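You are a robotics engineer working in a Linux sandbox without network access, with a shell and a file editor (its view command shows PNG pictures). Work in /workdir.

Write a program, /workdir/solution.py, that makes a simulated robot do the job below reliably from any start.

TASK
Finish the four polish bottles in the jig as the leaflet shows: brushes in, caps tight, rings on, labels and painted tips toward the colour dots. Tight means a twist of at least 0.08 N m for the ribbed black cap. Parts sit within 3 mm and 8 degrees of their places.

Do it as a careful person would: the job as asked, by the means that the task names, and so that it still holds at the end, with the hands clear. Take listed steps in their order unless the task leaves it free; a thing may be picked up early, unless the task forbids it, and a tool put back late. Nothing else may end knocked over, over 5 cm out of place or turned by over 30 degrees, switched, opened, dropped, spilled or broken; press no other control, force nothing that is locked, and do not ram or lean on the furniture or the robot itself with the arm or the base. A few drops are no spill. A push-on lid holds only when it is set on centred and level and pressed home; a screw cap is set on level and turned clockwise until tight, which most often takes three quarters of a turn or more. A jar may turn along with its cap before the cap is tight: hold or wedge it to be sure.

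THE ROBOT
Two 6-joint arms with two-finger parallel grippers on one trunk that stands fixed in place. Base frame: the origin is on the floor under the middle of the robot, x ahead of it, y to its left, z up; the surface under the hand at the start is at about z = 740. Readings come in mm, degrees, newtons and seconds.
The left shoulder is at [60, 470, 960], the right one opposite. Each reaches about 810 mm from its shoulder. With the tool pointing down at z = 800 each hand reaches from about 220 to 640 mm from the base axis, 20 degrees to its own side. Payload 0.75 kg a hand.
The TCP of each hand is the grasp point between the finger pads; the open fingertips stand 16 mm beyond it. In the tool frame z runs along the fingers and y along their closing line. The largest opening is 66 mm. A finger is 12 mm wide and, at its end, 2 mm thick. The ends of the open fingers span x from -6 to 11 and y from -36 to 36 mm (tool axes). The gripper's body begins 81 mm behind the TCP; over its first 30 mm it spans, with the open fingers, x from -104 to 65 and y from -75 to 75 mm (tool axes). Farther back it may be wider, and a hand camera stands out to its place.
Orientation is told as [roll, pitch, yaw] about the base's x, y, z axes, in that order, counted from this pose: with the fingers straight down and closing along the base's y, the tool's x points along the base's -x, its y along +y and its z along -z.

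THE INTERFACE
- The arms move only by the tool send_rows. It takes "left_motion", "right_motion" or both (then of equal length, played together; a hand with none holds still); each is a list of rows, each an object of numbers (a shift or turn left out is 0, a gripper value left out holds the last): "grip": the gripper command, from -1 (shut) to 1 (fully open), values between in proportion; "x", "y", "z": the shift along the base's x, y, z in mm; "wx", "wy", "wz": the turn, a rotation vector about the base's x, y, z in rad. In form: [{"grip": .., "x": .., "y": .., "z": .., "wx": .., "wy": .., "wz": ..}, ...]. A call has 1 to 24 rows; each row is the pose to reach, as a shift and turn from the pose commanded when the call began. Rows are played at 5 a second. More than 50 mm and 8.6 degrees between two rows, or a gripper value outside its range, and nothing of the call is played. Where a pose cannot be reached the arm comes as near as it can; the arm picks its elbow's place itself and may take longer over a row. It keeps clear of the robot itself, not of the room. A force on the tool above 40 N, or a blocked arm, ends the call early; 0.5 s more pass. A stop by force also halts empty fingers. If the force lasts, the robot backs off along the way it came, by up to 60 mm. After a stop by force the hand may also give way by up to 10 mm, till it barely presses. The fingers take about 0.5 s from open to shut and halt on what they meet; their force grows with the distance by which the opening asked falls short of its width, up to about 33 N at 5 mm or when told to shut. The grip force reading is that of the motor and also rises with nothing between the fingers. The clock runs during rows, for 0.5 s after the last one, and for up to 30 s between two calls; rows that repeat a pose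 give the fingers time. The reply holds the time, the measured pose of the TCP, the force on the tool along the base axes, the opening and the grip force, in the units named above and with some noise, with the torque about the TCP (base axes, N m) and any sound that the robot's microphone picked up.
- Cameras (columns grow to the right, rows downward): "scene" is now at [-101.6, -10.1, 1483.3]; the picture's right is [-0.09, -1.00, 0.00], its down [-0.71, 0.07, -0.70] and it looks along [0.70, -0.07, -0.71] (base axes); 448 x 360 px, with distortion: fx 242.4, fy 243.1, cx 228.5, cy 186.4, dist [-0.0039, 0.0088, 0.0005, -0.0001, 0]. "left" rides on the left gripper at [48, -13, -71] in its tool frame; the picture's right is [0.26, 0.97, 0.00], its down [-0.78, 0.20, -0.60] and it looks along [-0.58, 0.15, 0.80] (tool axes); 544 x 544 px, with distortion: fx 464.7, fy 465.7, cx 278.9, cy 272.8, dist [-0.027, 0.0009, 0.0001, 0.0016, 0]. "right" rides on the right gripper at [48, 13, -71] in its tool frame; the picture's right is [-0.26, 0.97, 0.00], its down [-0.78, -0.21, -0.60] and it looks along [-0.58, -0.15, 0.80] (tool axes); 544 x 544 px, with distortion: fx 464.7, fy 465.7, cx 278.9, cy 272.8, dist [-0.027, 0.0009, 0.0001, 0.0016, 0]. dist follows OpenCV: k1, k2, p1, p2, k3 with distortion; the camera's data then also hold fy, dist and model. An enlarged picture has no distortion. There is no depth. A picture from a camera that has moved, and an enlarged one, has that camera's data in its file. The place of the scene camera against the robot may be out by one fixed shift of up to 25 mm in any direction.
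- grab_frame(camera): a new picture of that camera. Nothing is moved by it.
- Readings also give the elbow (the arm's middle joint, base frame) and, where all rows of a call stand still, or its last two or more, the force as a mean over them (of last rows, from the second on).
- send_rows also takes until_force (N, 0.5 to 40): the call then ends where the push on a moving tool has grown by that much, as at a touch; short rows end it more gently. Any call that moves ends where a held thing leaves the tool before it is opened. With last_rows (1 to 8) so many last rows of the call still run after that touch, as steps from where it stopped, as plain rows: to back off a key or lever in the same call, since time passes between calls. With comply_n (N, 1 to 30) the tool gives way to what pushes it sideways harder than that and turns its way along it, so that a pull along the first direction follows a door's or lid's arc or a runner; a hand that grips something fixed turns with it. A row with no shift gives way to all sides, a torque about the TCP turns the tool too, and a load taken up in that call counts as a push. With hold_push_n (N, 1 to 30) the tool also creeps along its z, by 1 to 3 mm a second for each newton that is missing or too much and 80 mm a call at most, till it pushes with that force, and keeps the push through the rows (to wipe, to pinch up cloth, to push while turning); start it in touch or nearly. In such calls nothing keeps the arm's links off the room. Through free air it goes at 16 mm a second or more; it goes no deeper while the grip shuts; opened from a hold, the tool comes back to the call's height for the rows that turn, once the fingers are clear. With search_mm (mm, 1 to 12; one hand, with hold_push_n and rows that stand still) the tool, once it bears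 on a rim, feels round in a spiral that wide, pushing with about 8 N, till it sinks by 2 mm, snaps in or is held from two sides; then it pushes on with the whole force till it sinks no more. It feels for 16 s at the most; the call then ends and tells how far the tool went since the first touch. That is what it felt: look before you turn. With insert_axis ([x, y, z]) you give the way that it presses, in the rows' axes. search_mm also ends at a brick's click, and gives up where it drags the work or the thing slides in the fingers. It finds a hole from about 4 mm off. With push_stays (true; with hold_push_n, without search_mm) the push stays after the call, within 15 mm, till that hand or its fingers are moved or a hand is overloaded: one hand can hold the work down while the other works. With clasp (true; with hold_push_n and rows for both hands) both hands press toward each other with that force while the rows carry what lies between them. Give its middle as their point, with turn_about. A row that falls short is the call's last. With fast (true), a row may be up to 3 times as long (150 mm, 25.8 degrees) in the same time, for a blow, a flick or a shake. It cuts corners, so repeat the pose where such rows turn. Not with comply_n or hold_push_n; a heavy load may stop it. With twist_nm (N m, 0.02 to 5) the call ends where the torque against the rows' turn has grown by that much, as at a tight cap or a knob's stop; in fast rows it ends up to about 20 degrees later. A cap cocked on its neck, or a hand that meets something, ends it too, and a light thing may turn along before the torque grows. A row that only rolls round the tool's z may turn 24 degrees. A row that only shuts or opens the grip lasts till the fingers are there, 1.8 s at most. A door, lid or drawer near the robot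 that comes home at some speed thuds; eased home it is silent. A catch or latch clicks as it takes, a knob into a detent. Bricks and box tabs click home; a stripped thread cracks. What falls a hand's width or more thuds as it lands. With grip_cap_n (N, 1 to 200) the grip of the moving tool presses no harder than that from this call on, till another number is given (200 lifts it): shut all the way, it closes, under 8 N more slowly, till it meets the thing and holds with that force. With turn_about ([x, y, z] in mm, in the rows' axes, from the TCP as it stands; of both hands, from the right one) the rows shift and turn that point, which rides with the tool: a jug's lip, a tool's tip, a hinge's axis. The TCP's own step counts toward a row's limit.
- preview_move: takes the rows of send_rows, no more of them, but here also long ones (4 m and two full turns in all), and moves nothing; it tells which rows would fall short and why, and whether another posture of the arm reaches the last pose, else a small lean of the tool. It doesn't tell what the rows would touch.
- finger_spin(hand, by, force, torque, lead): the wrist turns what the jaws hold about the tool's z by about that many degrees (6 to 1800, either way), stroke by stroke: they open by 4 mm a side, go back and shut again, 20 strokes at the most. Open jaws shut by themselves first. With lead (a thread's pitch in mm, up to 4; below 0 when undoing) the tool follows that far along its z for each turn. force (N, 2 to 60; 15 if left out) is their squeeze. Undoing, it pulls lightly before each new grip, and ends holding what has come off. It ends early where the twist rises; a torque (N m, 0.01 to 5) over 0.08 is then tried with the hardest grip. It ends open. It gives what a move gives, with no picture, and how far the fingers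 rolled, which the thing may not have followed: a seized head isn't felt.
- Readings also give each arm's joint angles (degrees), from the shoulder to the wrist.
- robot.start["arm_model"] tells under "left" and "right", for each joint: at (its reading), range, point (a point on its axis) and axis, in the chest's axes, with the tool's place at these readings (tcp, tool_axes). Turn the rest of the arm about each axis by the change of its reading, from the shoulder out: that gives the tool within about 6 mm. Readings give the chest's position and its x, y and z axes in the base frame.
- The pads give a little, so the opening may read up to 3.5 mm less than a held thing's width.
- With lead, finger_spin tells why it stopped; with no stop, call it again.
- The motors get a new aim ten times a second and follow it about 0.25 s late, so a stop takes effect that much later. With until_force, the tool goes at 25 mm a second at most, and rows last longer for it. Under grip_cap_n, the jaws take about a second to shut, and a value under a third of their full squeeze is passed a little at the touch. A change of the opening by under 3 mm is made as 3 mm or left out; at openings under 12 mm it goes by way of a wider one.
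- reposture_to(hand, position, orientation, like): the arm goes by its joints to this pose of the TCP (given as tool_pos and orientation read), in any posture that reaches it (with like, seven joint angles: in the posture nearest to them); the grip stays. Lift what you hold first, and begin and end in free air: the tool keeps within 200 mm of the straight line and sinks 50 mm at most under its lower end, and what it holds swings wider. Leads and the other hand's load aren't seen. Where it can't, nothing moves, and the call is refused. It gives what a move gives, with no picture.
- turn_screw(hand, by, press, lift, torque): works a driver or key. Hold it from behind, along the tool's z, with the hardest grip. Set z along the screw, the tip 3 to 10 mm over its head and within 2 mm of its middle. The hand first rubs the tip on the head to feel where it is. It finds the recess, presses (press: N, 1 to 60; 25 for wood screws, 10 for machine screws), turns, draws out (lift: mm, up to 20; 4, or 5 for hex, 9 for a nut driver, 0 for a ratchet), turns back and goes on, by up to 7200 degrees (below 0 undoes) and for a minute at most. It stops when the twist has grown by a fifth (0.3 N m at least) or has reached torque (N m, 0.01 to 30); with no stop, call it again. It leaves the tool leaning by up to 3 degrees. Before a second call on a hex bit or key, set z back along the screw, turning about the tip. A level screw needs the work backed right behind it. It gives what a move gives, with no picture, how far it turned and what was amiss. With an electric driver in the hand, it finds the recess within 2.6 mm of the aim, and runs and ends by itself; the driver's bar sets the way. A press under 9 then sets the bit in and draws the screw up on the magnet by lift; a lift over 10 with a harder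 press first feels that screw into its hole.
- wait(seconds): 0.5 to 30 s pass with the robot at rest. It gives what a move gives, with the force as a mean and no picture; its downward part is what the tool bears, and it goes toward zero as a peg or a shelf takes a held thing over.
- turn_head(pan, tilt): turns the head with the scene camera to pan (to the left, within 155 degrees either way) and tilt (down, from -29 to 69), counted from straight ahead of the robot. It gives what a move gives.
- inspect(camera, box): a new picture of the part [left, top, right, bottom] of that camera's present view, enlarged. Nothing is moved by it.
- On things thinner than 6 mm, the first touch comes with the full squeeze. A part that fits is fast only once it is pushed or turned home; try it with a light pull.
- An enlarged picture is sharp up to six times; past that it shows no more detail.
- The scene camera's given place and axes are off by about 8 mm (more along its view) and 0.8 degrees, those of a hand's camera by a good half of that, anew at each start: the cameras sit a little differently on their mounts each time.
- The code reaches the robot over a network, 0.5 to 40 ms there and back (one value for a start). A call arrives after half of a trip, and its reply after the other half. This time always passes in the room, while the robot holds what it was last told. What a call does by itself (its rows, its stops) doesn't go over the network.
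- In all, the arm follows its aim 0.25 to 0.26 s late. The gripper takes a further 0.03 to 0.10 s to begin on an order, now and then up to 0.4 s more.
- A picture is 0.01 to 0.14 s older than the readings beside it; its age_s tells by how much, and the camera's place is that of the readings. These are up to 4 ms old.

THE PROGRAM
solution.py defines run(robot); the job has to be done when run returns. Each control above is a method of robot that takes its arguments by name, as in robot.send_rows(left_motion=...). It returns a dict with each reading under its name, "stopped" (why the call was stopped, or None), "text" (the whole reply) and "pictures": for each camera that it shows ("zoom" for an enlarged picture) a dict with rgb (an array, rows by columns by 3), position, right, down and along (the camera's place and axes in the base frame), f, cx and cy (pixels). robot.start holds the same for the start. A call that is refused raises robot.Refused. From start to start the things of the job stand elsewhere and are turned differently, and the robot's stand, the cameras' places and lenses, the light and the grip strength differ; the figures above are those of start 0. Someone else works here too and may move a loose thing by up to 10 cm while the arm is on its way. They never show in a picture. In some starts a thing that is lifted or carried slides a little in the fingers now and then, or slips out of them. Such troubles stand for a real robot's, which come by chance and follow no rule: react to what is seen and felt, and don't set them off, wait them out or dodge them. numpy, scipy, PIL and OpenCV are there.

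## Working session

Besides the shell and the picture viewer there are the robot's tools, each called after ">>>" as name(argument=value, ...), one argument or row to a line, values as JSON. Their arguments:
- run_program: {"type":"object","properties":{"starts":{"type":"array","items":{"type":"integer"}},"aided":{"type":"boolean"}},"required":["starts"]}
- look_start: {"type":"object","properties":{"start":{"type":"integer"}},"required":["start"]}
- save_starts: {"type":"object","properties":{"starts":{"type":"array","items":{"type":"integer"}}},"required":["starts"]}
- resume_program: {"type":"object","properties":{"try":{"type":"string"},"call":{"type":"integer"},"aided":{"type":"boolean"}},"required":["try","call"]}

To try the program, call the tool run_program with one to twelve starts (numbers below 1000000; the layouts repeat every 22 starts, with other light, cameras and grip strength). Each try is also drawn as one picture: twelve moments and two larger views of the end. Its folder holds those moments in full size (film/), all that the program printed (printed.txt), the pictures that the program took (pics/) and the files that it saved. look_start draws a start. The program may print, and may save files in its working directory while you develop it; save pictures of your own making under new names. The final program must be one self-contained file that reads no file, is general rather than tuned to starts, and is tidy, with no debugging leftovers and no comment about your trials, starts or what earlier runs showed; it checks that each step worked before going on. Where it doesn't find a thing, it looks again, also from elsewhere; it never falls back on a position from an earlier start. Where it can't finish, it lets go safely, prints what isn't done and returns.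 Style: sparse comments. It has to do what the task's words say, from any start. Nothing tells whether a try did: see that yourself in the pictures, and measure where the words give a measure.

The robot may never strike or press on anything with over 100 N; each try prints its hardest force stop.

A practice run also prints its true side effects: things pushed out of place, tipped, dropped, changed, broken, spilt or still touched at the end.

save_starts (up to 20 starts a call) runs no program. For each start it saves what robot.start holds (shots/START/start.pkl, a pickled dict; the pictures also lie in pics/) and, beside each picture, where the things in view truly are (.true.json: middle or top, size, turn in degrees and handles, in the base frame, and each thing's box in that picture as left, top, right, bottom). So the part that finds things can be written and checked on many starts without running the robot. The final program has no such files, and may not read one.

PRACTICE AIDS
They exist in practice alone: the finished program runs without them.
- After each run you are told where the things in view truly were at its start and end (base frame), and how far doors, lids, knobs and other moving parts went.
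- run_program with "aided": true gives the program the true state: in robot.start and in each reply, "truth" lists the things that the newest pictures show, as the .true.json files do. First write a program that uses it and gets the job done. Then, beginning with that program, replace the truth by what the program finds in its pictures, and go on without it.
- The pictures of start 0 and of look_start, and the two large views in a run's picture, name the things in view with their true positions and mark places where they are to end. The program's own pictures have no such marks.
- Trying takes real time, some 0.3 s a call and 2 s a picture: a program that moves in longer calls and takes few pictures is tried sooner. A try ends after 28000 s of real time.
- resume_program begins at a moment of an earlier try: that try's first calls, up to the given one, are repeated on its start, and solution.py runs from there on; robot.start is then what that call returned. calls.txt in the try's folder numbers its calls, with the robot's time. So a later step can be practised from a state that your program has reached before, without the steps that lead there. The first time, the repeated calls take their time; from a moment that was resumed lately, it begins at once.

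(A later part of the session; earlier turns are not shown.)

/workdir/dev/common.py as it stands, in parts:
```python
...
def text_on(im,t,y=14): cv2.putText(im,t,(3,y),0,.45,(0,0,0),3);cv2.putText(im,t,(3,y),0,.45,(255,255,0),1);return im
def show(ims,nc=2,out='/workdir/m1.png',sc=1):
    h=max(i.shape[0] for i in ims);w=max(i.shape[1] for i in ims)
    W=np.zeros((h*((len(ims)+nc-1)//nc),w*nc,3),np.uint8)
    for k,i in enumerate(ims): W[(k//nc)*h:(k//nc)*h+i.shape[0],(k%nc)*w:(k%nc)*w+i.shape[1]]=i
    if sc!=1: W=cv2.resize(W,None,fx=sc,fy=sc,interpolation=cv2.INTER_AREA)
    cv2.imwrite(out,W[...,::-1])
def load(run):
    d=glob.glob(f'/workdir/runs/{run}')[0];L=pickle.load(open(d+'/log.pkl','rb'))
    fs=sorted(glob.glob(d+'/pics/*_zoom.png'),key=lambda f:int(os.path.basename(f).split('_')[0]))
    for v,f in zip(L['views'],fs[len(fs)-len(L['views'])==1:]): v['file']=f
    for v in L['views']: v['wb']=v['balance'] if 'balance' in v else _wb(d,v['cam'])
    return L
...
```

View /workdir/m1.png

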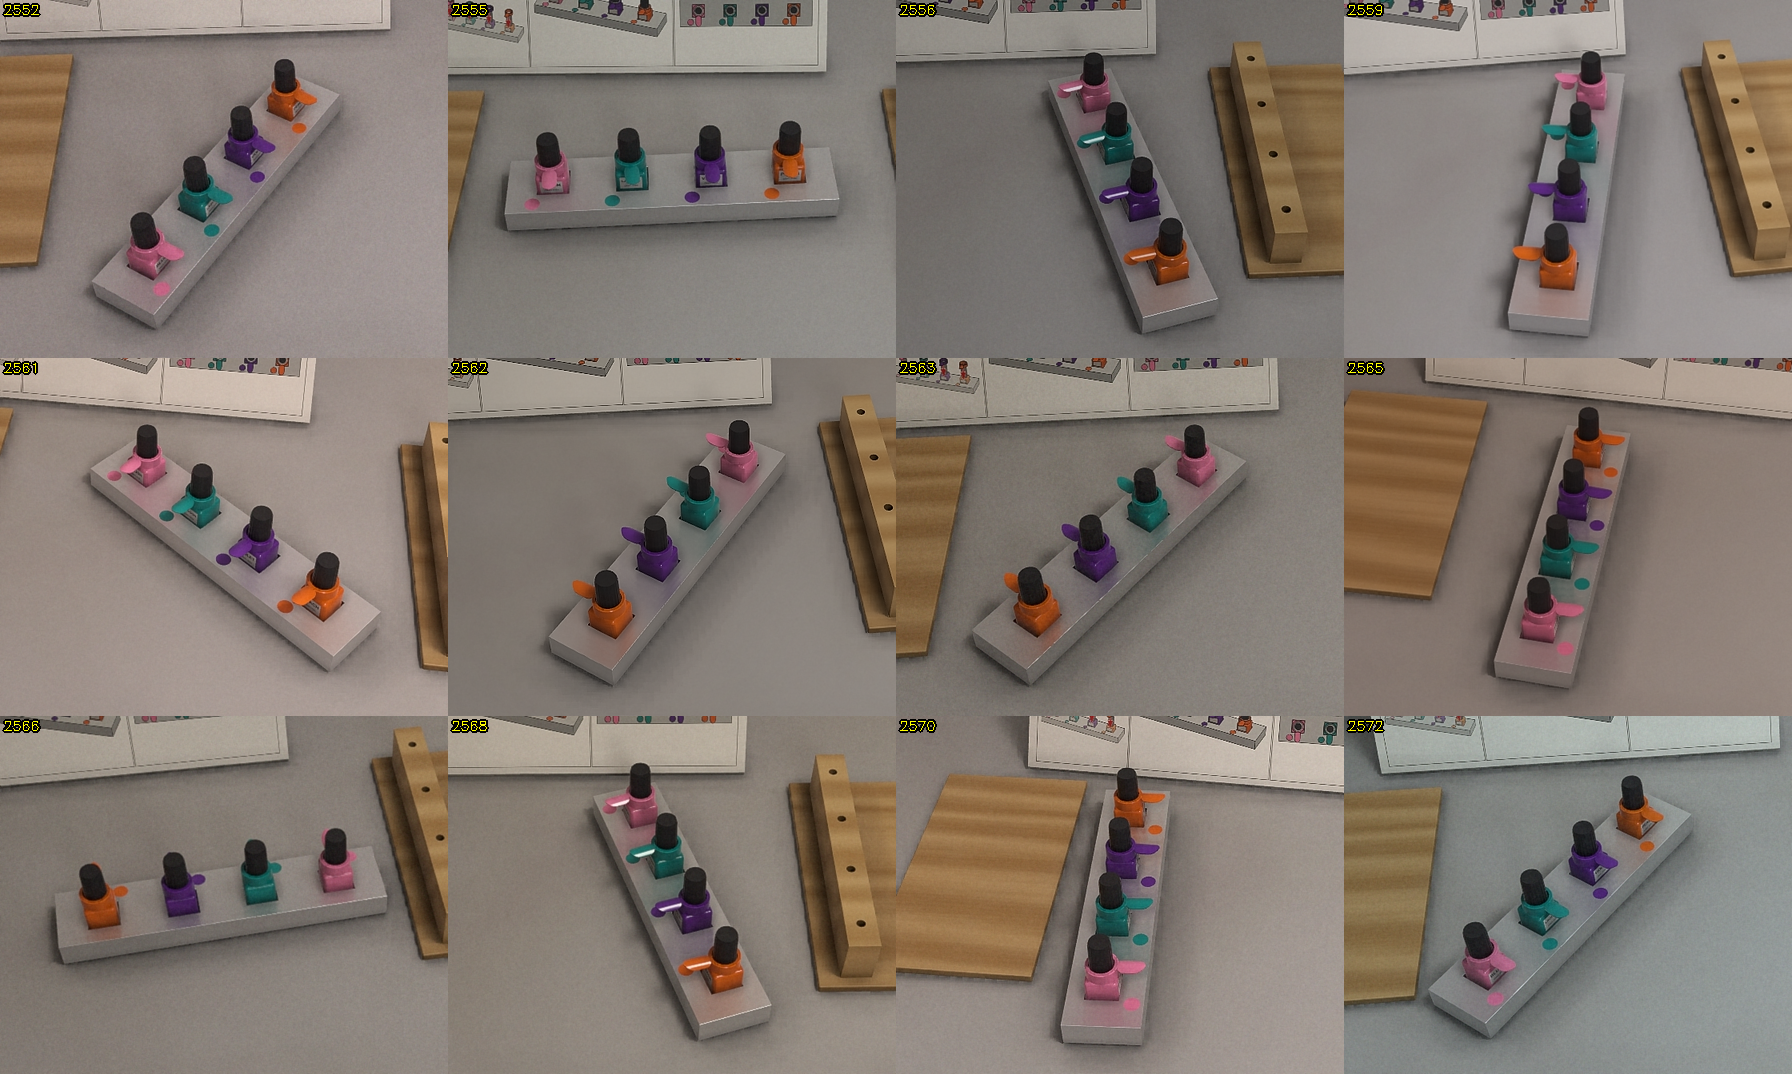

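```bash
cd /workdir && cat > dev/around.py <<'E'
from common import *
ims=[]
for a in sys.argv[1:]:
    run,n=a.split(':'); n=int(n); d=glob.glob(f'/workdir/runs/{run}')[0]
    fs=sorted(glob.glob(d+'/pics/*_zoom.png'),key=lambda f:int(os.path.basename(f).split('_')[0]))
    k=[int(os.path.basename(f).split('_')[0]) for f in fs].index(n)
    for f in fs[k-4:k+4]:
        im=cv2.imread(f)[...,::-1]; s=230/max(im.shape[:2]); im=cv2.resize(im,None,fx=s,fy=s,interpolation=cv2.INTER_AREA)
        ims.append(text_on(im,d[-4:]+' '+os.path.basename(f).split('_')[0]))
show(ims,8)
E
python3 dev/around.py 079_start2552:1015 079_start2562:151 079_start2566:1056 079_start2572:1008 079_start2563:1480
```

```text
(no output)
```

View /workdir/m1.png

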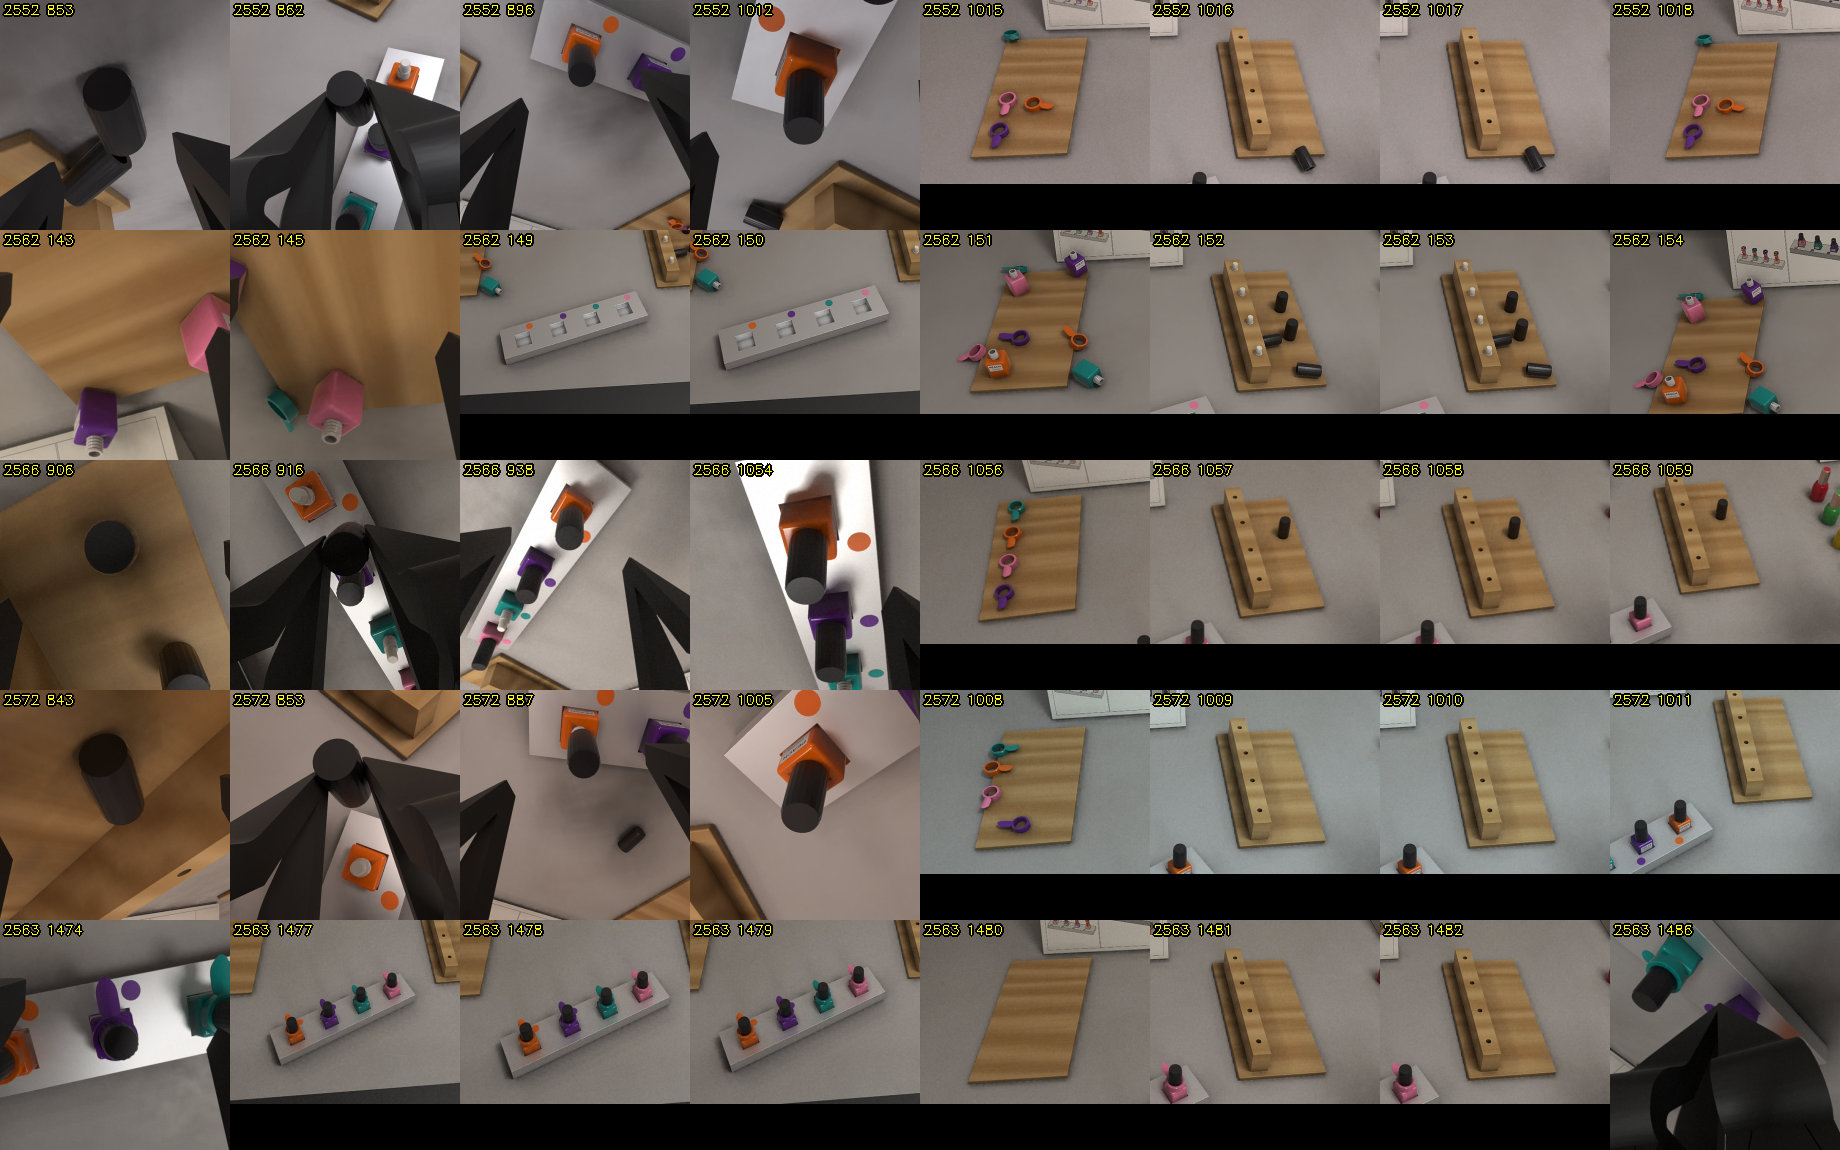

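>>> run_program(
  starts=[2526,2592,2575,2576,2579,2580,2582,2586,2589,2591,2593,2595],
)

```text
start 2526: the program ran to its end; ended at 2597 s after 1724 calls; force stops 0; side effects: none; picture: runs/080_start2526/film.png
truly, at the start (base frame, mm): capping jig middle [593.0, 189.0, 752.0], turned 2.0 degrees; square pink bottle middle [630.0, 441.0, 768.0], turned 135.0 degrees; pink swatch ring middle [551.0, 429.0, 750.0], turned 93.0 degrees; square teal bottle middle [607.0, 335.0, 772.0], turned -121.0 degrees; teal swatch ring middle [659.0, 356.0, 753.0], turned 3.0 degrees; square purple bottle middle [734.0, 281.0, 772.0], turned -21.0 degrees; purple swatch ring middle [530.0, 382.0, 753.0], turned -87.0 degrees; square orange bottle middle [625.0, 277.0, 772.0], turned 97.0 degrees; orange swatch ring middle [530.0, 329.0, 753.0], turned -65.0 degrees; ribbed black cap middle [518.0, -121.0, 757.0], turned 118.0 degrees; ribbed black cap middle [564.0, -251.0, 758.0], turned 156.0 degrees; ribbed black cap middle [465.0, -244.0, 750.0], turned -159.0 degrees; ribbed black cap middle [551.0, -194.0, 758.0], turned 104.0 degrees; purple powder jar middle [496.0, -505.0, 761.0], turned -90.0 degrees; silver glitter pot middle [501.0, -715.0, 753.0], turned -90.0 degrees; black powder jar middle [496.0, -440.0, 761.0], turned -90.0 degrees
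truly, at the end (base frame, mm): capping jig middle [596.0, 194.0, 752.0], turned 4.0 degrees; square pink bottle middle [487.0, 188.0, 773.0], turned 4.0 degrees; pink swatch ring middle [487.0, 177.0, 790.0], turned 4.0 degrees; square teal bottle middle [559.0, 194.0, 773.0], turned 4.0 degrees; teal swatch ring middle [559.0, 183.0, 790.0], turned 3.0 degrees; square purple bottle middle [631.0, 199.0, 773.0], turned 4.0 degrees; purple swatch ring middle [630.0, 188.0, 790.0], turned 3.0 degrees; square orange bottle middle [703.0, 204.0, 773.0], turned 4.0 degrees; orange swatch ring middle [702.0, 194.0, 790.0], turned 1.0 degrees; ribbed black cap middle [703.0, 204.0, 803.0], turned -169.0 degrees; ribbed black cap middle [559.0, 194.0, 803.0], turned -92.0 degrees; ribbed black cap middle [487.0, 188.0, 803.0], turned 136.0 degrees; ribbed black cap middle [631.0, 199.0, 803.0], turned -80.0 degrees; black powder jar middle [496.0, -440.0, 761.0], turned -90.0 degrees; purple powder jar middle [496.0, -505.0, 761.0], turned -90.0 degrees; yellow powder jar middle [561.0, -440.0, 761.0], turned -90.0 degrees
All four bottles are finished.

start 2592: the program ran to its end; ended at 2793 s after 1687 calls; force stops 0; side effects: none; picture: runs/080_start2592/film.png
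truly, at the start (base frame, mm): capping jig middle [593.0, 189.0, 752.0], turned 2.0 degrees; square pink bottle middle [630.0, 441.0, 768.0], turned 135.0 degrees; bottle brush middle [527.0, -159.0, 778.0], turned -90.0 degrees; pink swatch ring middle [551.0, 429.0, 750.0], turned 93.0 degrees; square teal bottle middle [607.0, 335.0, 772.0], turned -121.0 degrees; bottle brush middle [593.0, -159.0, 778.0], turned -90.0 degrees; teal swatch ring middle [659.0, 356.0, 753.0], turned 3.0 degrees; square purple bottle middle [734.0, 281.0, 772.0], turned -21.0 degrees; bottle brush middle [659.0, -159.0, 778.0], turned -90.0 degrees; purple swatch ring middle [530.0, 382.0, 753.0], turned -87.0 degrees; square orange bottle middle [625.0, 277.0, 772.0], turned 97.0 degrees; bottle brush middle [725.0, -159.0, 778.0], turned -90.0 degrees; orange swatch ring middle [530.0, 329.0, 753.0], turned -65.0 degrees; ribbed black cap middle [518.0, -121.0, 757.0], turned 118.0 degrees; ribbed black cap middle [564.0, -251.0, 758.0], turned 156.0 degrees; ribbed black cap middle [465.0, -244.0, 750.0], turned -159.0 degrees
truly, at the end (base frame, mm): capping jig middle [591.0, 200.0, 752.0], turned 7.0 degrees; square pink bottle middle [483.0, 190.0, 773.0], turned 7.0 degrees; pink swatch ring middle [484.0, 179.0, 790.0], turned 7.0 degrees; square teal bottle middle [554.0, 198.0, 773.0], turned 7.0 degrees; teal swatch ring middle [555.0, 188.0, 790.0], turned 9.0 degrees; square purple bottle middle [626.0, 207.0, 773.0], turned 7.0 degrees; purple swatch ring middle [626.0, 196.0, 790.0], turned 9.0 degrees; square orange bottle middle [697.0, 216.0, 773.0], turned 7.0 degrees; bottle brush middle [697.0, 216.0, 785.0], turned -144.0 degrees; orange swatch ring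 middle [528.0, 327.0, 753.0], turned -65.0 degrees; ribbed black cap middle [676.0, 41.0, 750.0], turned 45.0 degrees; ribbed black cap middle [554.0, 198.0, 803.0], turned -78.0 degrees; ribbed black cap middle [483.0, 190.0, 803.0], turned 149.0 degrees; ribbed black cap middle [626.0, 207.0, 803.0], turned -137.0 degrees; black powder jar middle [496.0, -440.0, 761.0], turned -90.0 degrees; purple powder jar middle [496.0, -505.0, 761.0], turned -90.0 degrees
Not done (no way to grasp the cap): cap of the orange place, ring of the orange place.

start 2575: the program ran to its end; ended at 3108 s after 2006 calls; force stops 0; side effects: none; picture: runs/080_start2575/film.png
truly, at the start (base frame, mm): capping jig middle [538.0, 131.0, 752.0], turned 13.0 degrees; square pink bottle middle [609.0, 272.0, 772.0], turned -90.0 degrees; bottle brush middle [477.0, -209.0, 778.0], turned -90.0 degrees; pink swatch ring middle [542.0, 348.0, 753.0], turned -90.0 degrees; square teal bottle middle [477.0, 272.0, 772.0], turned -90.0 degrees; bottle brush middle [543.0, -209.0, 778.0], turned -90.0 degrees; teal swatch ring middle [686.0, 370.0, 753.0], turned 0.0 degrees; square purple bottle middle [669.0, 243.0, 772.0], turned -24.0 degrees; bottle brush middle [609.0, -209.0, 778.0], turned -90.0 degrees; purple swatch ring middle [476.0, 348.0, 753.0], turned -90.0 degrees; square orange bottle middle [543.0, 272.0, 772.0], turned -90.0 degrees; bottle brush middle [675.0, -209.0, 778.0], turned -90.0 degrees; orange swatch ring middle [608.0, 348.0, 753.0], turned -90.0 degrees; ribbed black cap middle [496.0, -156.0, 754.0], turned 46.0 degrees; ribbed black cap middle [427.0, -161.0, 750.0], turned 153.0 degrees; ribbed black cap middle [459.0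, -338.0, 750.0], turned -56.0 degrees
truly, at the end (base frame, mm): capping jig middle [540.0, 131.0, 752.0], turned 20.0 degrees; square pink bottle middle [437.0, 96.0, 773.0], turned 20.0 degrees; pink swatch ring middle [440.0, 87.0, 790.0], turned 18.0 degrees; square teal bottle middle [504.0, 122.0, 773.0], turned 20.0 degrees; teal swatch ring middle [507.0, 111.0, 790.0], turned 20.0 degrees; square purple bottle middle [572.0, 146.0, 773.0], turned 20.0 degrees; purple swatch ring middle [575.0, 136.0, 790.0], turned 22.0 degrees; square orange bottle middle [640.0, 171.0, 773.0], turned 20.0 degrees; orange swatch ring middle [643.0, 161.0, 790.0], turned 22.0 degrees; ribbed black cap middle [640.0, 171.0, 803.0], turned -128.0 degrees; ribbed black cap middle [572.0, 146.0, 803.0], turned -65.0 degrees; ribbed black cap middle [437.0, 96.0, 803.0], turned 125.0 degrees; ribbed black cap middle [504.0, 122.0, 803.0], turned -101.0 degrees; black powder jar middle [446.0, -490.0, 761.0], turned -90.0 degrees; purple powder jar middle [446.0, -555.0, 761.0], turned -90.0 degrees; yellow powder jar middle [511.0, -490.0, 761.0], turned -90.0 degrees
All four bottles are finished.

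start 2576: the program ran to its end; ended at 2431 s after 1597 calls; force stops 0; side effects: none; picture: runs/080_start2576/film.png
truly, at the start (base frame, mm): capping jig middle [552.0, -5.0, 752.0], turned 156.0 degrees; square pink bottle middle [614.0, 304.0, 772.0], turned -18.0 degrees; pink swatch ring middle [673.0, 313.0, 753.0], turned 88.0 degrees; square teal bottle middle [477.0, 272.0, 772.0], turned -90.0 degrees; bottle brush middle [538.0, -197.0, 778.0], turned -90.0 degrees; teal swatch ring middle [708.0, 381.0, 754.0], turned -9.0 degrees; square purple bottle middle [557.0, 323.0, 772.0], turned -68.0 degrees; bottle brush middle [604.0, -196.0, 778.0], turned -90.0 degrees; purple swatch ring middle [620.0, 365.0, 753.0], turned -82.0 degrees; square orange bottle middle [552.0, 241.0, 772.0], turned 4.0 degrees; bottle brush middle [670.0, -196.0, 778.0], turned -90.0 degrees; orange swatch ring middle [538.0, 386.0, 754.0], turned -14.0 degrees; ribbed black cap middle [491.0, -251.0, 758.0], turned 108.0 degrees; ribbed black cap middle [539.0, -269.0, 766.0], turned -90.0 degrees; ribbed black cap middle [493.0, -395.0, 750.0], turned -85.0 degrees; ribbed black cap middle [416.0, -369.0, 750.0], turned -111.0 degrees
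truly, at the end (base frame, mm): capping jig middle [544.0, -3.0, 752.0], turned 150.0 degrees; square pink bottle middle [636.0, -59.0, 773.0], turned 150.0 degrees; pink swatch ring middle [640.0, -50.0, 790.0], turned 149.0 degrees; square teal bottle middle [573.0, -23.0, 773.0], turned 150.0 degrees; teal swatch ring middle [577.0, -14.0, 790.0], turned 152.0 degrees; square purple bottle middle [511.0, 12.0, 773.0], turned 150.0 degrees; purple swatch ring middle [515.0, 22.0, 790.0], turned 151.0 degrees; square orange bottle middle [448.0, 48.0, 773.0], turned 150.0 degrees; orange swatch ring middle [452.0, 58.0, 790.0], turned 153.0 degrees; ribbed black cap middle [511.0, 12.0, 803.0], turned 15.0 degrees; ribbed black cap middle [448.0, 48.0, 803.0], turned -138.0 degrees; ribbed black cap middle [573.0, -23.0, 803.0], turned 122.0 degrees; ribbed black cap middle [636.0, -59.0, 803.0], turned 119.0 degrees; black powder jar middle [446.0, -490.0, 761.0], turned -90.0 degrees; purple powder jar middle [446.0, -555.0, 761.0], turned -90.0 degrees; yellow powder jar middle [511.0, -490.0, 761.0], turned -90.0 degrees
All four bottles are finished.

start 2579: the program ran to its end; ended at 2360 s after 1554 calls; force stops 0; side effects: none; picture: runs/080_start2579/film.png
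truly, at the start (base frame, mm): capping jig middle [530.0, 61.0, 752.0], turned 42.0 degrees; square pink bottle middle [493.0, 342.0, 772.0], turned 163.0 degrees; pink swatch ring middle [585.0, 376.0, 753.0], turned -38.0 degrees; square teal bottle middle [514.0, 421.0, 754.0], turned -81.0 degrees; bottle brush middle [543.0, -209.0, 778.0], turned -90.0 degrees; teal swatch ring middle [680.0, 329.0, 753.0], turned 56.0 degrees; square purple bottle middle [485.0, 261.0, 772.0], turned -42.0 degrees; bottle brush middle [609.0, -209.0, 778.0], turned -90.0 degrees; purple swatch ring middle [641.0, 402.0, 747.0], turned -176.0 degrees; square orange bottle middle [553.0, 294.0, 772.0], turned 67.0 degrees; bottle brush middle [675.0, -209.0, 778.0], turned -90.0 degrees; orange swatch ring middle [556.0, 223.0, 749.0], turned -62.0 degrees; ribbed black cap middle [444.0, -129.0, 750.0], turned -49.0 degrees; ribbed black cap middle [518.0, -258.0, 758.0], turned 133.0 degrees; ribbed black cap middle [498.0, -304.0, 758.0], turned 132.0 degrees; ribbed black cap middle [675.0, -281.0, 766.0], turned -90.0 degrees
truly, at the end (base frame, mm): capping jig middle [521.0, 60.0, 752.0], turned 44.0 degrees; square pink bottle middle [441.0, -11.0, 773.0], turned 44.0 degrees; pink swatch ring middle [448.0, -18.0, 790.0], turned 43.0 degrees; square teal bottle middle [493.0, 39.0, 773.0], turned 44.0 degrees; teal swatch ring middle [499.0, 31.0, 790.0], turned 41.0 degrees; square purple bottle middle [544.0, 88.0, 773.0], turned 44.0 degrees; purple swatch ring middle [551.0, 80.0, 790.0], turned 44.0 degrees; square orange bottle middle [596.0, 137.0, 773.0], turned 44.0 degrees; orange swatch ring middle [603.0, 129.0, 790.0], turned 44.0 degrees; ribbed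 black cap middle [544.0, 88.0, 803.0], turned 134.0 degrees; ribbed black cap middle [493.0, 39.0, 803.0], turned -84.0 degrees; ribbed black cap middle [441.0, -11.0, 803.0], turned -62.0 degrees; ribbed black cap middle [596.0, 137.0, 803.0], turned -76.0 degrees; black powder jar middle [446.0, -490.0, 761.0], turned -90.0 degrees; purple powder jar middle [446.0, -555.0, 761.0], turned -90.0 degrees; yellow powder jar middle [511.0, -490.0, 761.0], turned -90.0 degrees
All four bottles are finished.

start 2580: the program ran to its end; ended at 2720 s after 1762 calls; force stops 0; side effects: none; picture: runs/080_start2580/film.png
truly, at the start (base frame, mm): capping jig middle [566.0, -39.0, 752.0], turned -6.0 degrees; square pink bottle middle [645.0, 267.0, 772.0], turned 3.0 degrees; bottle brush middle [477.0, -209.0, 778.0], turned -90.0 degrees; pink swatch ring middle [542.0, 348.0, 753.0], turned -90.0 degrees; square teal bottle middle [466.0, 195.0, 754.0], turned -99.0 degrees; bottle brush middle [543.0, -209.0, 778.0], turned -90.0 degrees; teal swatch ring middle [635.0, 395.0, 749.0], turned 108.0 degrees; square purple bottle middle [705.0, 300.0, 772.0], turned 171.0 degrees; bottle brush middle [609.0, -209.0, 778.0], turned -90.0 degrees; purple swatch ring middle [476.0, 348.0, 753.0], turned -90.0 degrees; square orange bottle middle [707.0, 354.0, 772.0], turned 112.0 degrees; bottle brush middle [675.0, -209.0, 778.0], turned -90.0 degrees; orange swatch ring middle [554.0, 290.0, 753.0], turned 142.0 degrees; ribbed black cap middle [532.0, -367.0, 750.0], turned 108.0 degrees; ribbed black cap middle [531.0, -170.0, 757.0], turned 84.0 degrees; ribbed black cap middle [448.0, -244.0, 758.0], turned -89.0 degrees
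truly, at the end (base frame, mm): capping jig middle [552.0, -36.0, 752.0], turned -10.0 degrees; square pink bottle middle [447.0, -15.0, 773.0], turned -10.0 degrees; pink swatch ring middle [446.0, -27.0, 790.0], turned -9.0 degrees; square teal bottle middle [518.0, -27.0, 773.0], turned -10.0 degrees; teal swatch ring middle [516.0, -39.0, 790.0], turned -12.0 degrees; square purple bottle middle [588.0, -39.0, 773.0], turned -10.0 degrees; purple swatch ring middle [585.0, -50.0, 790.0], turned -13.0 degrees; square orange bottle middle [659.0, -51.0, 773.0], turned -10.0 degrees; orange swatch ring middle [656.0, -61.0, 790.0], turned -13.0 degrees; ribbed black cap middle [518.0, -27.0, 803.0], turned -163.0 degrees; ribbed black cap middle [659.0, -51.0, 803.0], turned -164.0 degrees; ribbed black cap middle [447.0, -15.0, 803.0], turned -43.0 degrees; ribbed black cap middle [588.0, -39.0, 803.0], turned 14.0 degrees; black powder jar middle [446.0, -490.0, 761.0], turned -90.0 degrees; purple powder jar middle [446.0, -555.0, 761.0], turned -90.0 degrees; yellow powder jar middle [511.0, -490.0, 761.0], turned -90.0 degrees
All four bottles are finished.

start 2582: the program ran to its end; ended at 2774 s after 1842 calls; force stops 0; side effects: none; picture: runs/080_start2582/film.png
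truly, at the start (base frame, mm): capping jig middle [553.0, 94.0, 752.0], turned -6.0 degrees; square pink bottle middle [606.0, 269.0, 772.0], turned -88.0 degrees; bottle brush middle [477.0, -209.0, 778.0], turned -90.0 degrees; pink swatch ring middle [536.0, 343.0, 753.0], turned -88.0 degrees; square teal bottle middle [474.0, 265.0, 772.0], turned -88.0 degrees; bottle brush middle [543.0, -209.0, 778.0], turned -90.0 degrees; teal swatch ring middle [649.0, 369.0, 753.0], turned 86.0 degrees; square purple bottle middle [713.0, 203.0, 754.0], turned 27.0 degrees; bottle brush middle [609.0, -209.0, 778.0], turned -90.0 degrees; purple swatch ring middle [470.0, 341.0, 753.0], turned -88.0 degrees; square orange bottle middle [527.0, 252.0, 772.0], turned 153.0 degrees; bottle brush middle [675.0, -209.0, 778.0], turned -90.0 degrees; orange swatch ring middle [603.0, 314.0, 753.0], turned -78.0 degrees; ribbed black cap middle [546.0, -245.0, 758.0], turned 117.0 degrees; ribbed black cap middle [419.0, -273.0, 750.0], turned -175.0 degrees; ribbed black cap middle [543.0, -305.0, 758.0], turned 148.0 degrees
truly, at the end (base frame, mm): capping jig middle [546.0, 92.0, 752.0], turned -7.0 degrees; square pink bottle middle [439.0, 108.0, 773.0], turned -7.0 degrees; pink swatch ring middle [437.0, 98.0, 790.0], turned -4.0 degrees; square teal bottle middle [511.0, 100.0, 773.0], turned -7.0 degrees; teal swatch ring middle [508.0, 89.0, 790.0], turned -8.0 degrees; square purple bottle middle [582.0, 91.0, 773.0], turned -7.0 degrees; purple swatch ring middle [579.0, 81.0, 790.0], turned -10.0 degrees; square orange bottle middle [653.0, 82.0, 773.0], turned -7.0 degrees; orange swatch ring middle [652.0, 72.0, 790.0], turned -7.0 degrees; ribbed black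 cap middle [653.0, 82.0, 803.0], turned -142.0 degrees; ribbed black cap middle [439.0, 108.0, 803.0], turned -25.0 degrees; ribbed black cap middle [582.0, 91.0, 803.0], turned -6.0 degrees; ribbed black cap middle [511.0, 100.0, 803.0], turned -50.0 degrees; black powder jar middle [446.0, -490.0, 761.0], turned -90.0 degrees; purple powder jar middle [446.0, -555.0, 761.0], turned -90.0 degrees; yellow powder jar middle [511.0, -490.0, 761.0], turned -90.0 degrees
All four bottles are finished.

start 2586: the program ran to its end; ended at 2510 s after 1673 calls; force stops 0; side effects: none; picture: runs/080_start2586/film.png
truly, at the start (base frame, mm): capping jig middle [552.0, 1.0, 752.0], turned 83.0 degrees; square pink bottle middle [609.0, 272.0, 772.0], turned -90.0 degrees; pink swatch ring middle [542.0, 348.0, 753.0], turned -90.0 degrees; square teal bottle middle [599.0, 192.0, 754.0], turned 112.0 degrees; bottle brush middle [543.0, -209.0, 778.0], turned -90.0 degrees; teal swatch ring middle [674.0, 360.0, 753.0], turned -99.0 degrees; square purple bottle middle [619.0, 423.0, 754.0], turned -116.0 degrees; bottle brush middle [609.0, -209.0, 778.0], turned -90.0 degrees; purple swatch ring middle [476.0, 348.0, 753.0], turned -90.0 degrees; square orange bottle middle [675.0, 259.0, 772.0], turned -25.0 degrees; bottle brush middle [675.0, -209.0, 778.0], turned -90.0 degrees; orange swatch ring middle [608.0, 348.0, 753.0], turned -90.0 degrees; ribbed black cap middle [477.0, -281.0, 766.0], turned -90.0 degrees; ribbed black cap middle [432.0, -308.0, 755.0], turned -145.0 degrees; ribbed black cap middle [549.0, -334.0, 750.0], turned -94.0 degrees; ribbed black cap middle [527.0, -257.0, 758.0], turned 134.0 degrees
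truly, at the end (base frame, mm): capping jig middle [557.0, 9.0, 752.0], turned 83.0 degrees; square pink bottle middle [540.0, -97.0, 773.0], turned 83.0 degrees; pink swatch ring middle [550.0, -98.0, 790.0], turned 80.0 degrees; square teal bottle middle [549.0, -26.0, 773.0], turned 83.0 degrees; teal swatch ring middle [559.0, -27.0, 790.0], turned 81.0 degrees; square purple bottle middle [558.0, 45.0, 773.0], turned 83.0 degrees; purple swatch ring middle [568.0, 43.0, 790.0], turned 83.0 degrees; square orange bottle middle [569.0, 116.0, 773.0], turned 83.0 degrees; orange swatch ring middle [580.0, 114.0, 790.0], turned 84.0 degrees; ribbed black cap middle [549.0, -26.0, 803.0], turned -51.0 degrees; ribbed black cap middle [540.0, -97.0, 803.0], turned 13.0 degrees; ribbed black cap middle [558.0, 45.0, 803.0], turned -97.0 degrees; ribbed black cap middle [569.0, 116.0, 803.0], turned -63.0 degrees; black powder jar middle [446.0, -490.0, 761.0], turned -90.0 degrees; purple powder jar middle [446.0, -555.0, 761.0], turned -90.0 degrees; yellow powder jar middle [511.0, -490.0, 761.0], turned -90.0 degrees
All four bottles are finished.

start 2589: the program ran to its end; ended at 2637 s after 1737 calls; force stops 0; side effects: none; picture: runs/080_start2589/film.png
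truly, at the start (base frame, mm): capping jig middle [532.0, 67.0, 752.0], turned 42.0 degrees; square pink bottle middle [649.0, 202.0, 754.0], turned -71.0 degrees; pink swatch ring middle [542.0, 348.0, 753.0], turned -90.0 degrees; square teal bottle middle [493.0, 257.0, 772.0], turned -142.0 degrees; teal swatch ring middle [667.0, 397.0, 748.0], turned 177.0 degrees; square purple bottle middle [703.0, 288.0, 772.0], turned -120.0 degrees; bottle brush middle [609.0, -209.0, 778.0], turned -90.0 degrees; purple swatch ring middle [477.0, 343.0, 753.0], turned 26.0 degrees; square orange bottle middle [563.0, 263.0, 772.0], turned 79.0 degrees; bottle brush middle [675.0, -209.0, 778.0], turned -90.0 degrees; orange swatch ring middle [625.0, 326.0, 753.0], turned -17.0 degrees; ribbed black cap middle [434.0, -180.0, 756.0], turned 141.0 degrees; ribbed black cap middle [550.0, -302.0, 758.0], turned 94.0 degrees; ribbed black cap middle [501.0, -279.0, 758.0], turned 46.0 degrees; brush board middle [576.0, -245.0, 765.0], turned -90.0 degrees; bottle board middle [576.0, 310.0, 744.0], turned -90.0 degrees
truly, at the end (base frame, mm): capping jig middle [539.0, 60.0, 752.0], turned 51.0 degrees; square pink bottle middle [469.0, -22.0, 773.0], turned 51.0 degrees; pink swatch ring middle [478.0, -29.0, 790.0], turned 50.0 degrees; square teal bottle middle [515.0, 34.0, 773.0], turned 51.0 degrees; teal swatch ring middle [524.0, 27.0, 790.0], turned 51.0 degrees; square purple bottle middle [559.0, 89.0, 773.0], turned 51.0 degrees; purple swatch ring middle [567.0, 81.0, 790.0], turned 47.0 degrees; square orange bottle middle [605.0, 145.0, 773.0], turned 51.0 degrees; orange swatch ring middle [612.0, 138.0, 790.0], turned 49.0 degrees; ribbed black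 cap middle [605.0, 145.0, 803.0], turned -100.0 degrees; ribbed black cap middle [559.0, 89.0, 803.0], turned -56.0 degrees; ribbed black cap middle [469.0, -22.0, 803.0], turned -10.0 degrees; ribbed black cap middle [515.0, 34.0, 803.0], turned -24.0 degrees; black powder jar middle [446.0, -490.0, 761.0], turned -90.0 degrees; purple powder jar middle [446.0, -555.0, 761.0], turned -90.0 degrees; yellow powder jar middle [511.0, -490.0, 761.0], turned -90.0 degrees
All four bottles are finished.

start 2591: the program ran to its end; ended at 2250 s after 1467 calls; force stops 0; side effects: none; picture: runs/080_start2591/film.png
truly, at the start (base frame, mm): capping jig middle [567.0, 20.0, 752.0], turned 147.0 degrees; square pink bottle middle [670.0, 274.0, 772.0], turned -5.0 degrees; bottle brush middle [477.0, -209.0, 778.0], turned -90.0 degrees; pink swatch ring middle [590.0, 391.0, 751.0], turned -93.0 degrees; square teal bottle middle [610.0, 263.0, 772.0], turned -131.0 degrees; bottle brush middle [543.0, -209.0, 778.0], turned -90.0 degrees; teal swatch ring middle [707.0, 363.0, 756.0], turned -80.0 degrees; square purple bottle middle [561.0, 199.0, 754.0], turned -174.0 degrees; bottle brush middle [609.0, -209.0, 778.0], turned -90.0 degrees; purple swatch ring middle [525.0, 323.0, 753.0], turned 109.0 degrees; square orange bottle middle [502.0, 241.0, 772.0], turned -173.0 degrees; bottle brush middle [675.0, -209.0, 778.0], turned -90.0 degrees; orange swatch ring middle [608.0, 348.0, 753.0], turned -90.0 degrees; ribbed black cap middle [458.0, -292.0, 758.0], turned 135.0 degrees; ribbed black cap middle [508.0, -178.0, 758.0], turned -66.0 degrees; ribbed black cap middle [609.0, -281.0, 766.0], turned -90.0 degrees
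truly, at the end (base frame, mm): capping jig middle [568.0, 33.0, 752.0], turned 141.0 degrees; square pink bottle middle [650.0, -37.0, 773.0], turned 141.0 degrees; pink swatch ring middle [656.0, -29.0, 790.0], turned 138.0 degrees; square teal bottle middle [594.0, 8.0, 773.0], turned 141.0 degrees; teal swatch ring middle [600.0, 16.0, 790.0], turned 143.0 degrees; square purple bottle middle [538.0, 53.0, 773.0], turned 141.0 degrees; purple swatch ring middle [545.0, 60.0, 790.0], turned 140.0 degrees; square orange bottle middle [482.0, 98.0, 773.0], turned 141.0 degrees; orange swatch ring middle [489.0, 105.0, 790.0], turned 140.0 degrees; ribbed black cap middle [650.0, -37.0, 803.0], turned -171.0 degrees; ribbed black cap middle [594.0, 8.0, 803.0], turned 7.0 degrees; ribbed black cap middle [538.0, 53.0, 803.0], turned -10.0 degrees; ribbed black cap middle [482.0, 98.0, 803.0], turned 50.0 degrees; black powder jar middle [446.0, -490.0, 761.0], turned -90.0 degrees; purple powder jar middle [446.0, -555.0, 761.0], turned -90.0 degrees; yellow powder jar middle [511.0, -490.0, 761.0], turned -90.0 degrees
All four bottles are finished.

start 2593: the program ran to its end; ended at 2402 s after 1568 calls; force stops 0; side effects: none; picture: runs/080_start2593/film.png
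truly, at the start (base frame, mm): capping jig middle [541.0, 1.0, 752.0], turned 71.0 degrees; square pink bottle middle [598.0, 199.0, 754.0], turned 97.0 degrees; pink swatch ring middle [545.0, 367.0, 753.0], turned -152.0 degrees; square teal bottle middle [626.0, 445.0, 754.0], turned -11.0 degrees; bottle brush middle [543.0, -209.0, 778.0], turned -90.0 degrees; teal swatch ring middle [674.0, 348.0, 753.0], turned -90.0 degrees; square purple bottle middle [675.0, 272.0, 772.0], turned -90.0 degrees; bottle brush middle [609.0, -209.0, 778.0], turned -90.0 degrees; purple swatch ring middle [476.0, 348.0, 753.0], turned -90.0 degrees; square orange bottle middle [543.0, 272.0, 772.0], turned -90.0 degrees; bottle brush middle [675.0, -209.0, 778.0], turned -90.0 degrees; orange swatch ring middle [604.0, 331.0, 753.0], turned -180.0 degrees; ribbed black cap middle [499.0, -306.0, 758.0], turned 36.0 degrees; ribbed black cap middle [477.0, -176.0, 758.0], turned 16.0 degrees; ribbed black cap middle [550.0, -265.0, 758.0], turned 60.0 degrees; ribbed black cap middle [426.0, -366.0, 750.0], turned 63.0 degrees
truly, at the end (base frame, mm): capping jig middle [535.0, 1.0, 752.0], turned 70.0 degrees; square pink bottle middle [495.0, -99.0, 773.0], turned 70.0 degrees; pink swatch ring middle [504.0, -102.0, 790.0], turned 70.0 degrees; square teal bottle middle [520.0, -31.0, 773.0], turned 70.0 degrees; teal swatch ring middle [529.0, -35.0, 790.0], turned 67.0 degrees; square purple bottle middle [544.0, 35.0, 773.0], turned 70.0 degrees; purple swatch ring middle [553.0, 31.0, 790.0], turned 68.0 degrees; square orange bottle middle [569.0, 103.0, 773.0], turned 70.0 degrees; orange swatch ring middle [578.0, 99.0, 790.0], turned 70.0 degrees; ribbed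 black cap middle [520.0, -31.0, 803.0], turned -3.0 degrees; ribbed black cap middle [544.0, 35.0, 803.0], turned -35.0 degrees; ribbed black cap middle [569.0, 103.0, 803.0], turned -125.0 degrees; ribbed black cap middle [495.0, -99.0, 803.0], turned 70.0 degrees; black powder jar middle [446.0, -490.0, 761.0], turned -90.0 degrees; purple powder jar middle [446.0, -555.0, 761.0], turned -90.0 degrees; yellow powder jar middle [511.0, -490.0, 761.0], turned -90.0 degrees
All four bottles are finished.

start 2595: the program ran to its end; ended at 2535 s after 1667 calls; force stops 0; side effects: none; picture: runs/080_start2595/film.png
truly, at the start (base frame, mm): capping jig middle [578.0, 59.0, 752.0], turned 82.0 degrees; square pink bottle middle [574.0, 284.0, 772.0], turned -4.0 degrees; bottle brush middle [477.0, -209.0, 778.0], turned -90.0 degrees; pink swatch ring middle [542.0, 348.0, 753.0], turned -90.0 degrees; square teal bottle middle [477.0, 272.0, 772.0], turned -90.0 degrees; bottle brush middle [543.0, -209.0, 778.0], turned -90.0 degrees; teal swatch ring middle [692.0, 364.0, 753.0], turned 14.0 degrees; square purple bottle middle [633.0, 257.0, 772.0], turned 114.0 degrees; bottle brush middle [609.0, -209.0, 778.0], turned -90.0 degrees; purple swatch ring middle [476.0, 348.0, 753.0], turned -90.0 degrees; square orange bottle middle [525.0, 242.0, 772.0], turned -164.0 degrees; bottle brush middle [675.0, -209.0, 778.0], turned -90.0 degrees; orange swatch ring middle [643.0, 352.0, 753.0], turned -178.0 degrees; ribbed black cap middle [515.0, -338.0, 750.0], turned -46.0 degrees; ribbed black cap middle [419.0, -209.0, 750.0], turned -176.0 degrees; ribbed black cap middle [412.0, -263.0, 750.0], turned -156.0 degrees
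truly, at the end (base frame, mm): capping jig middle [570.0, 65.0, 752.0], turned 85.0 degrees; square pink bottle middle [559.0, -43.0, 773.0], turned 85.0 degrees; pink swatch ring middle [570.0, -45.0, 790.0], turned 85.0 degrees; square teal bottle middle [564.0, 29.0, 773.0], turned 85.0 degrees; teal swatch ring middle [574.0, 26.0, 790.0], turned 82.0 degrees; square purple bottle middle [569.0, 100.0, 773.0], turned 85.0 degrees; purple swatch ring middle [580.0, 99.0, 790.0], turned 86.0 degrees; square orange bottle middle [575.0, 172.0, 773.0], turned 85.0 degrees; orange swatch ring middle [585.0, 170.0, 790.0], turned 83.0 degrees; ribbed black cap middle [570.0, 100.0, 803.0], turned 176.0 degrees; ribbed black cap middle [564.0, 29.0, 803.0], turned 40.0 degrees; ribbed black cap middle [559.0, -43.0, 803.0], turned 65.0 degrees; ribbed black cap middle [575.0, 172.0, 803.0], turned 10.0 degrees; black powder jar middle [446.0, -490.0, 761.0], turned -90.0 degrees; purple powder jar middle [446.0, -555.0, 761.0], turned -90.0 degrees; yellow powder jar middle [511.0, -490.0, 761.0], turned -90.0 degrees
All four bottles are finished.
```

```bash
cd /workdir && cat > dev/scenes.py <<'E'
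from common import *
d=glob.glob(f'/workdir/runs/{sys.argv[1]}')[0]; a,b=int(sys.argv[2]),int(sys.argv[3])
fs=sorted(glob.glob(d+'/pics/*_zoom.png'),key=lambda f:int(os.path.basename(f).split('_')[0]))
ims=[]
for f in fs:
    n=int(os.path.basename(f).split('_')[0])
    if a<=n<=b:
        im=cv2.imread(f)[...,::-1]; s=230/max(im.shape[:2]); im=cv2.resize(im,None,fx=s,fy=s,interpolation=cv2.INTER_AREA)
        ims.append(text_on(im,str(n)))
print(len(ims)); show(ims[:48],8)
E
python3 dev/scenes.py 080_start2592 0 260
```

```text
58
```

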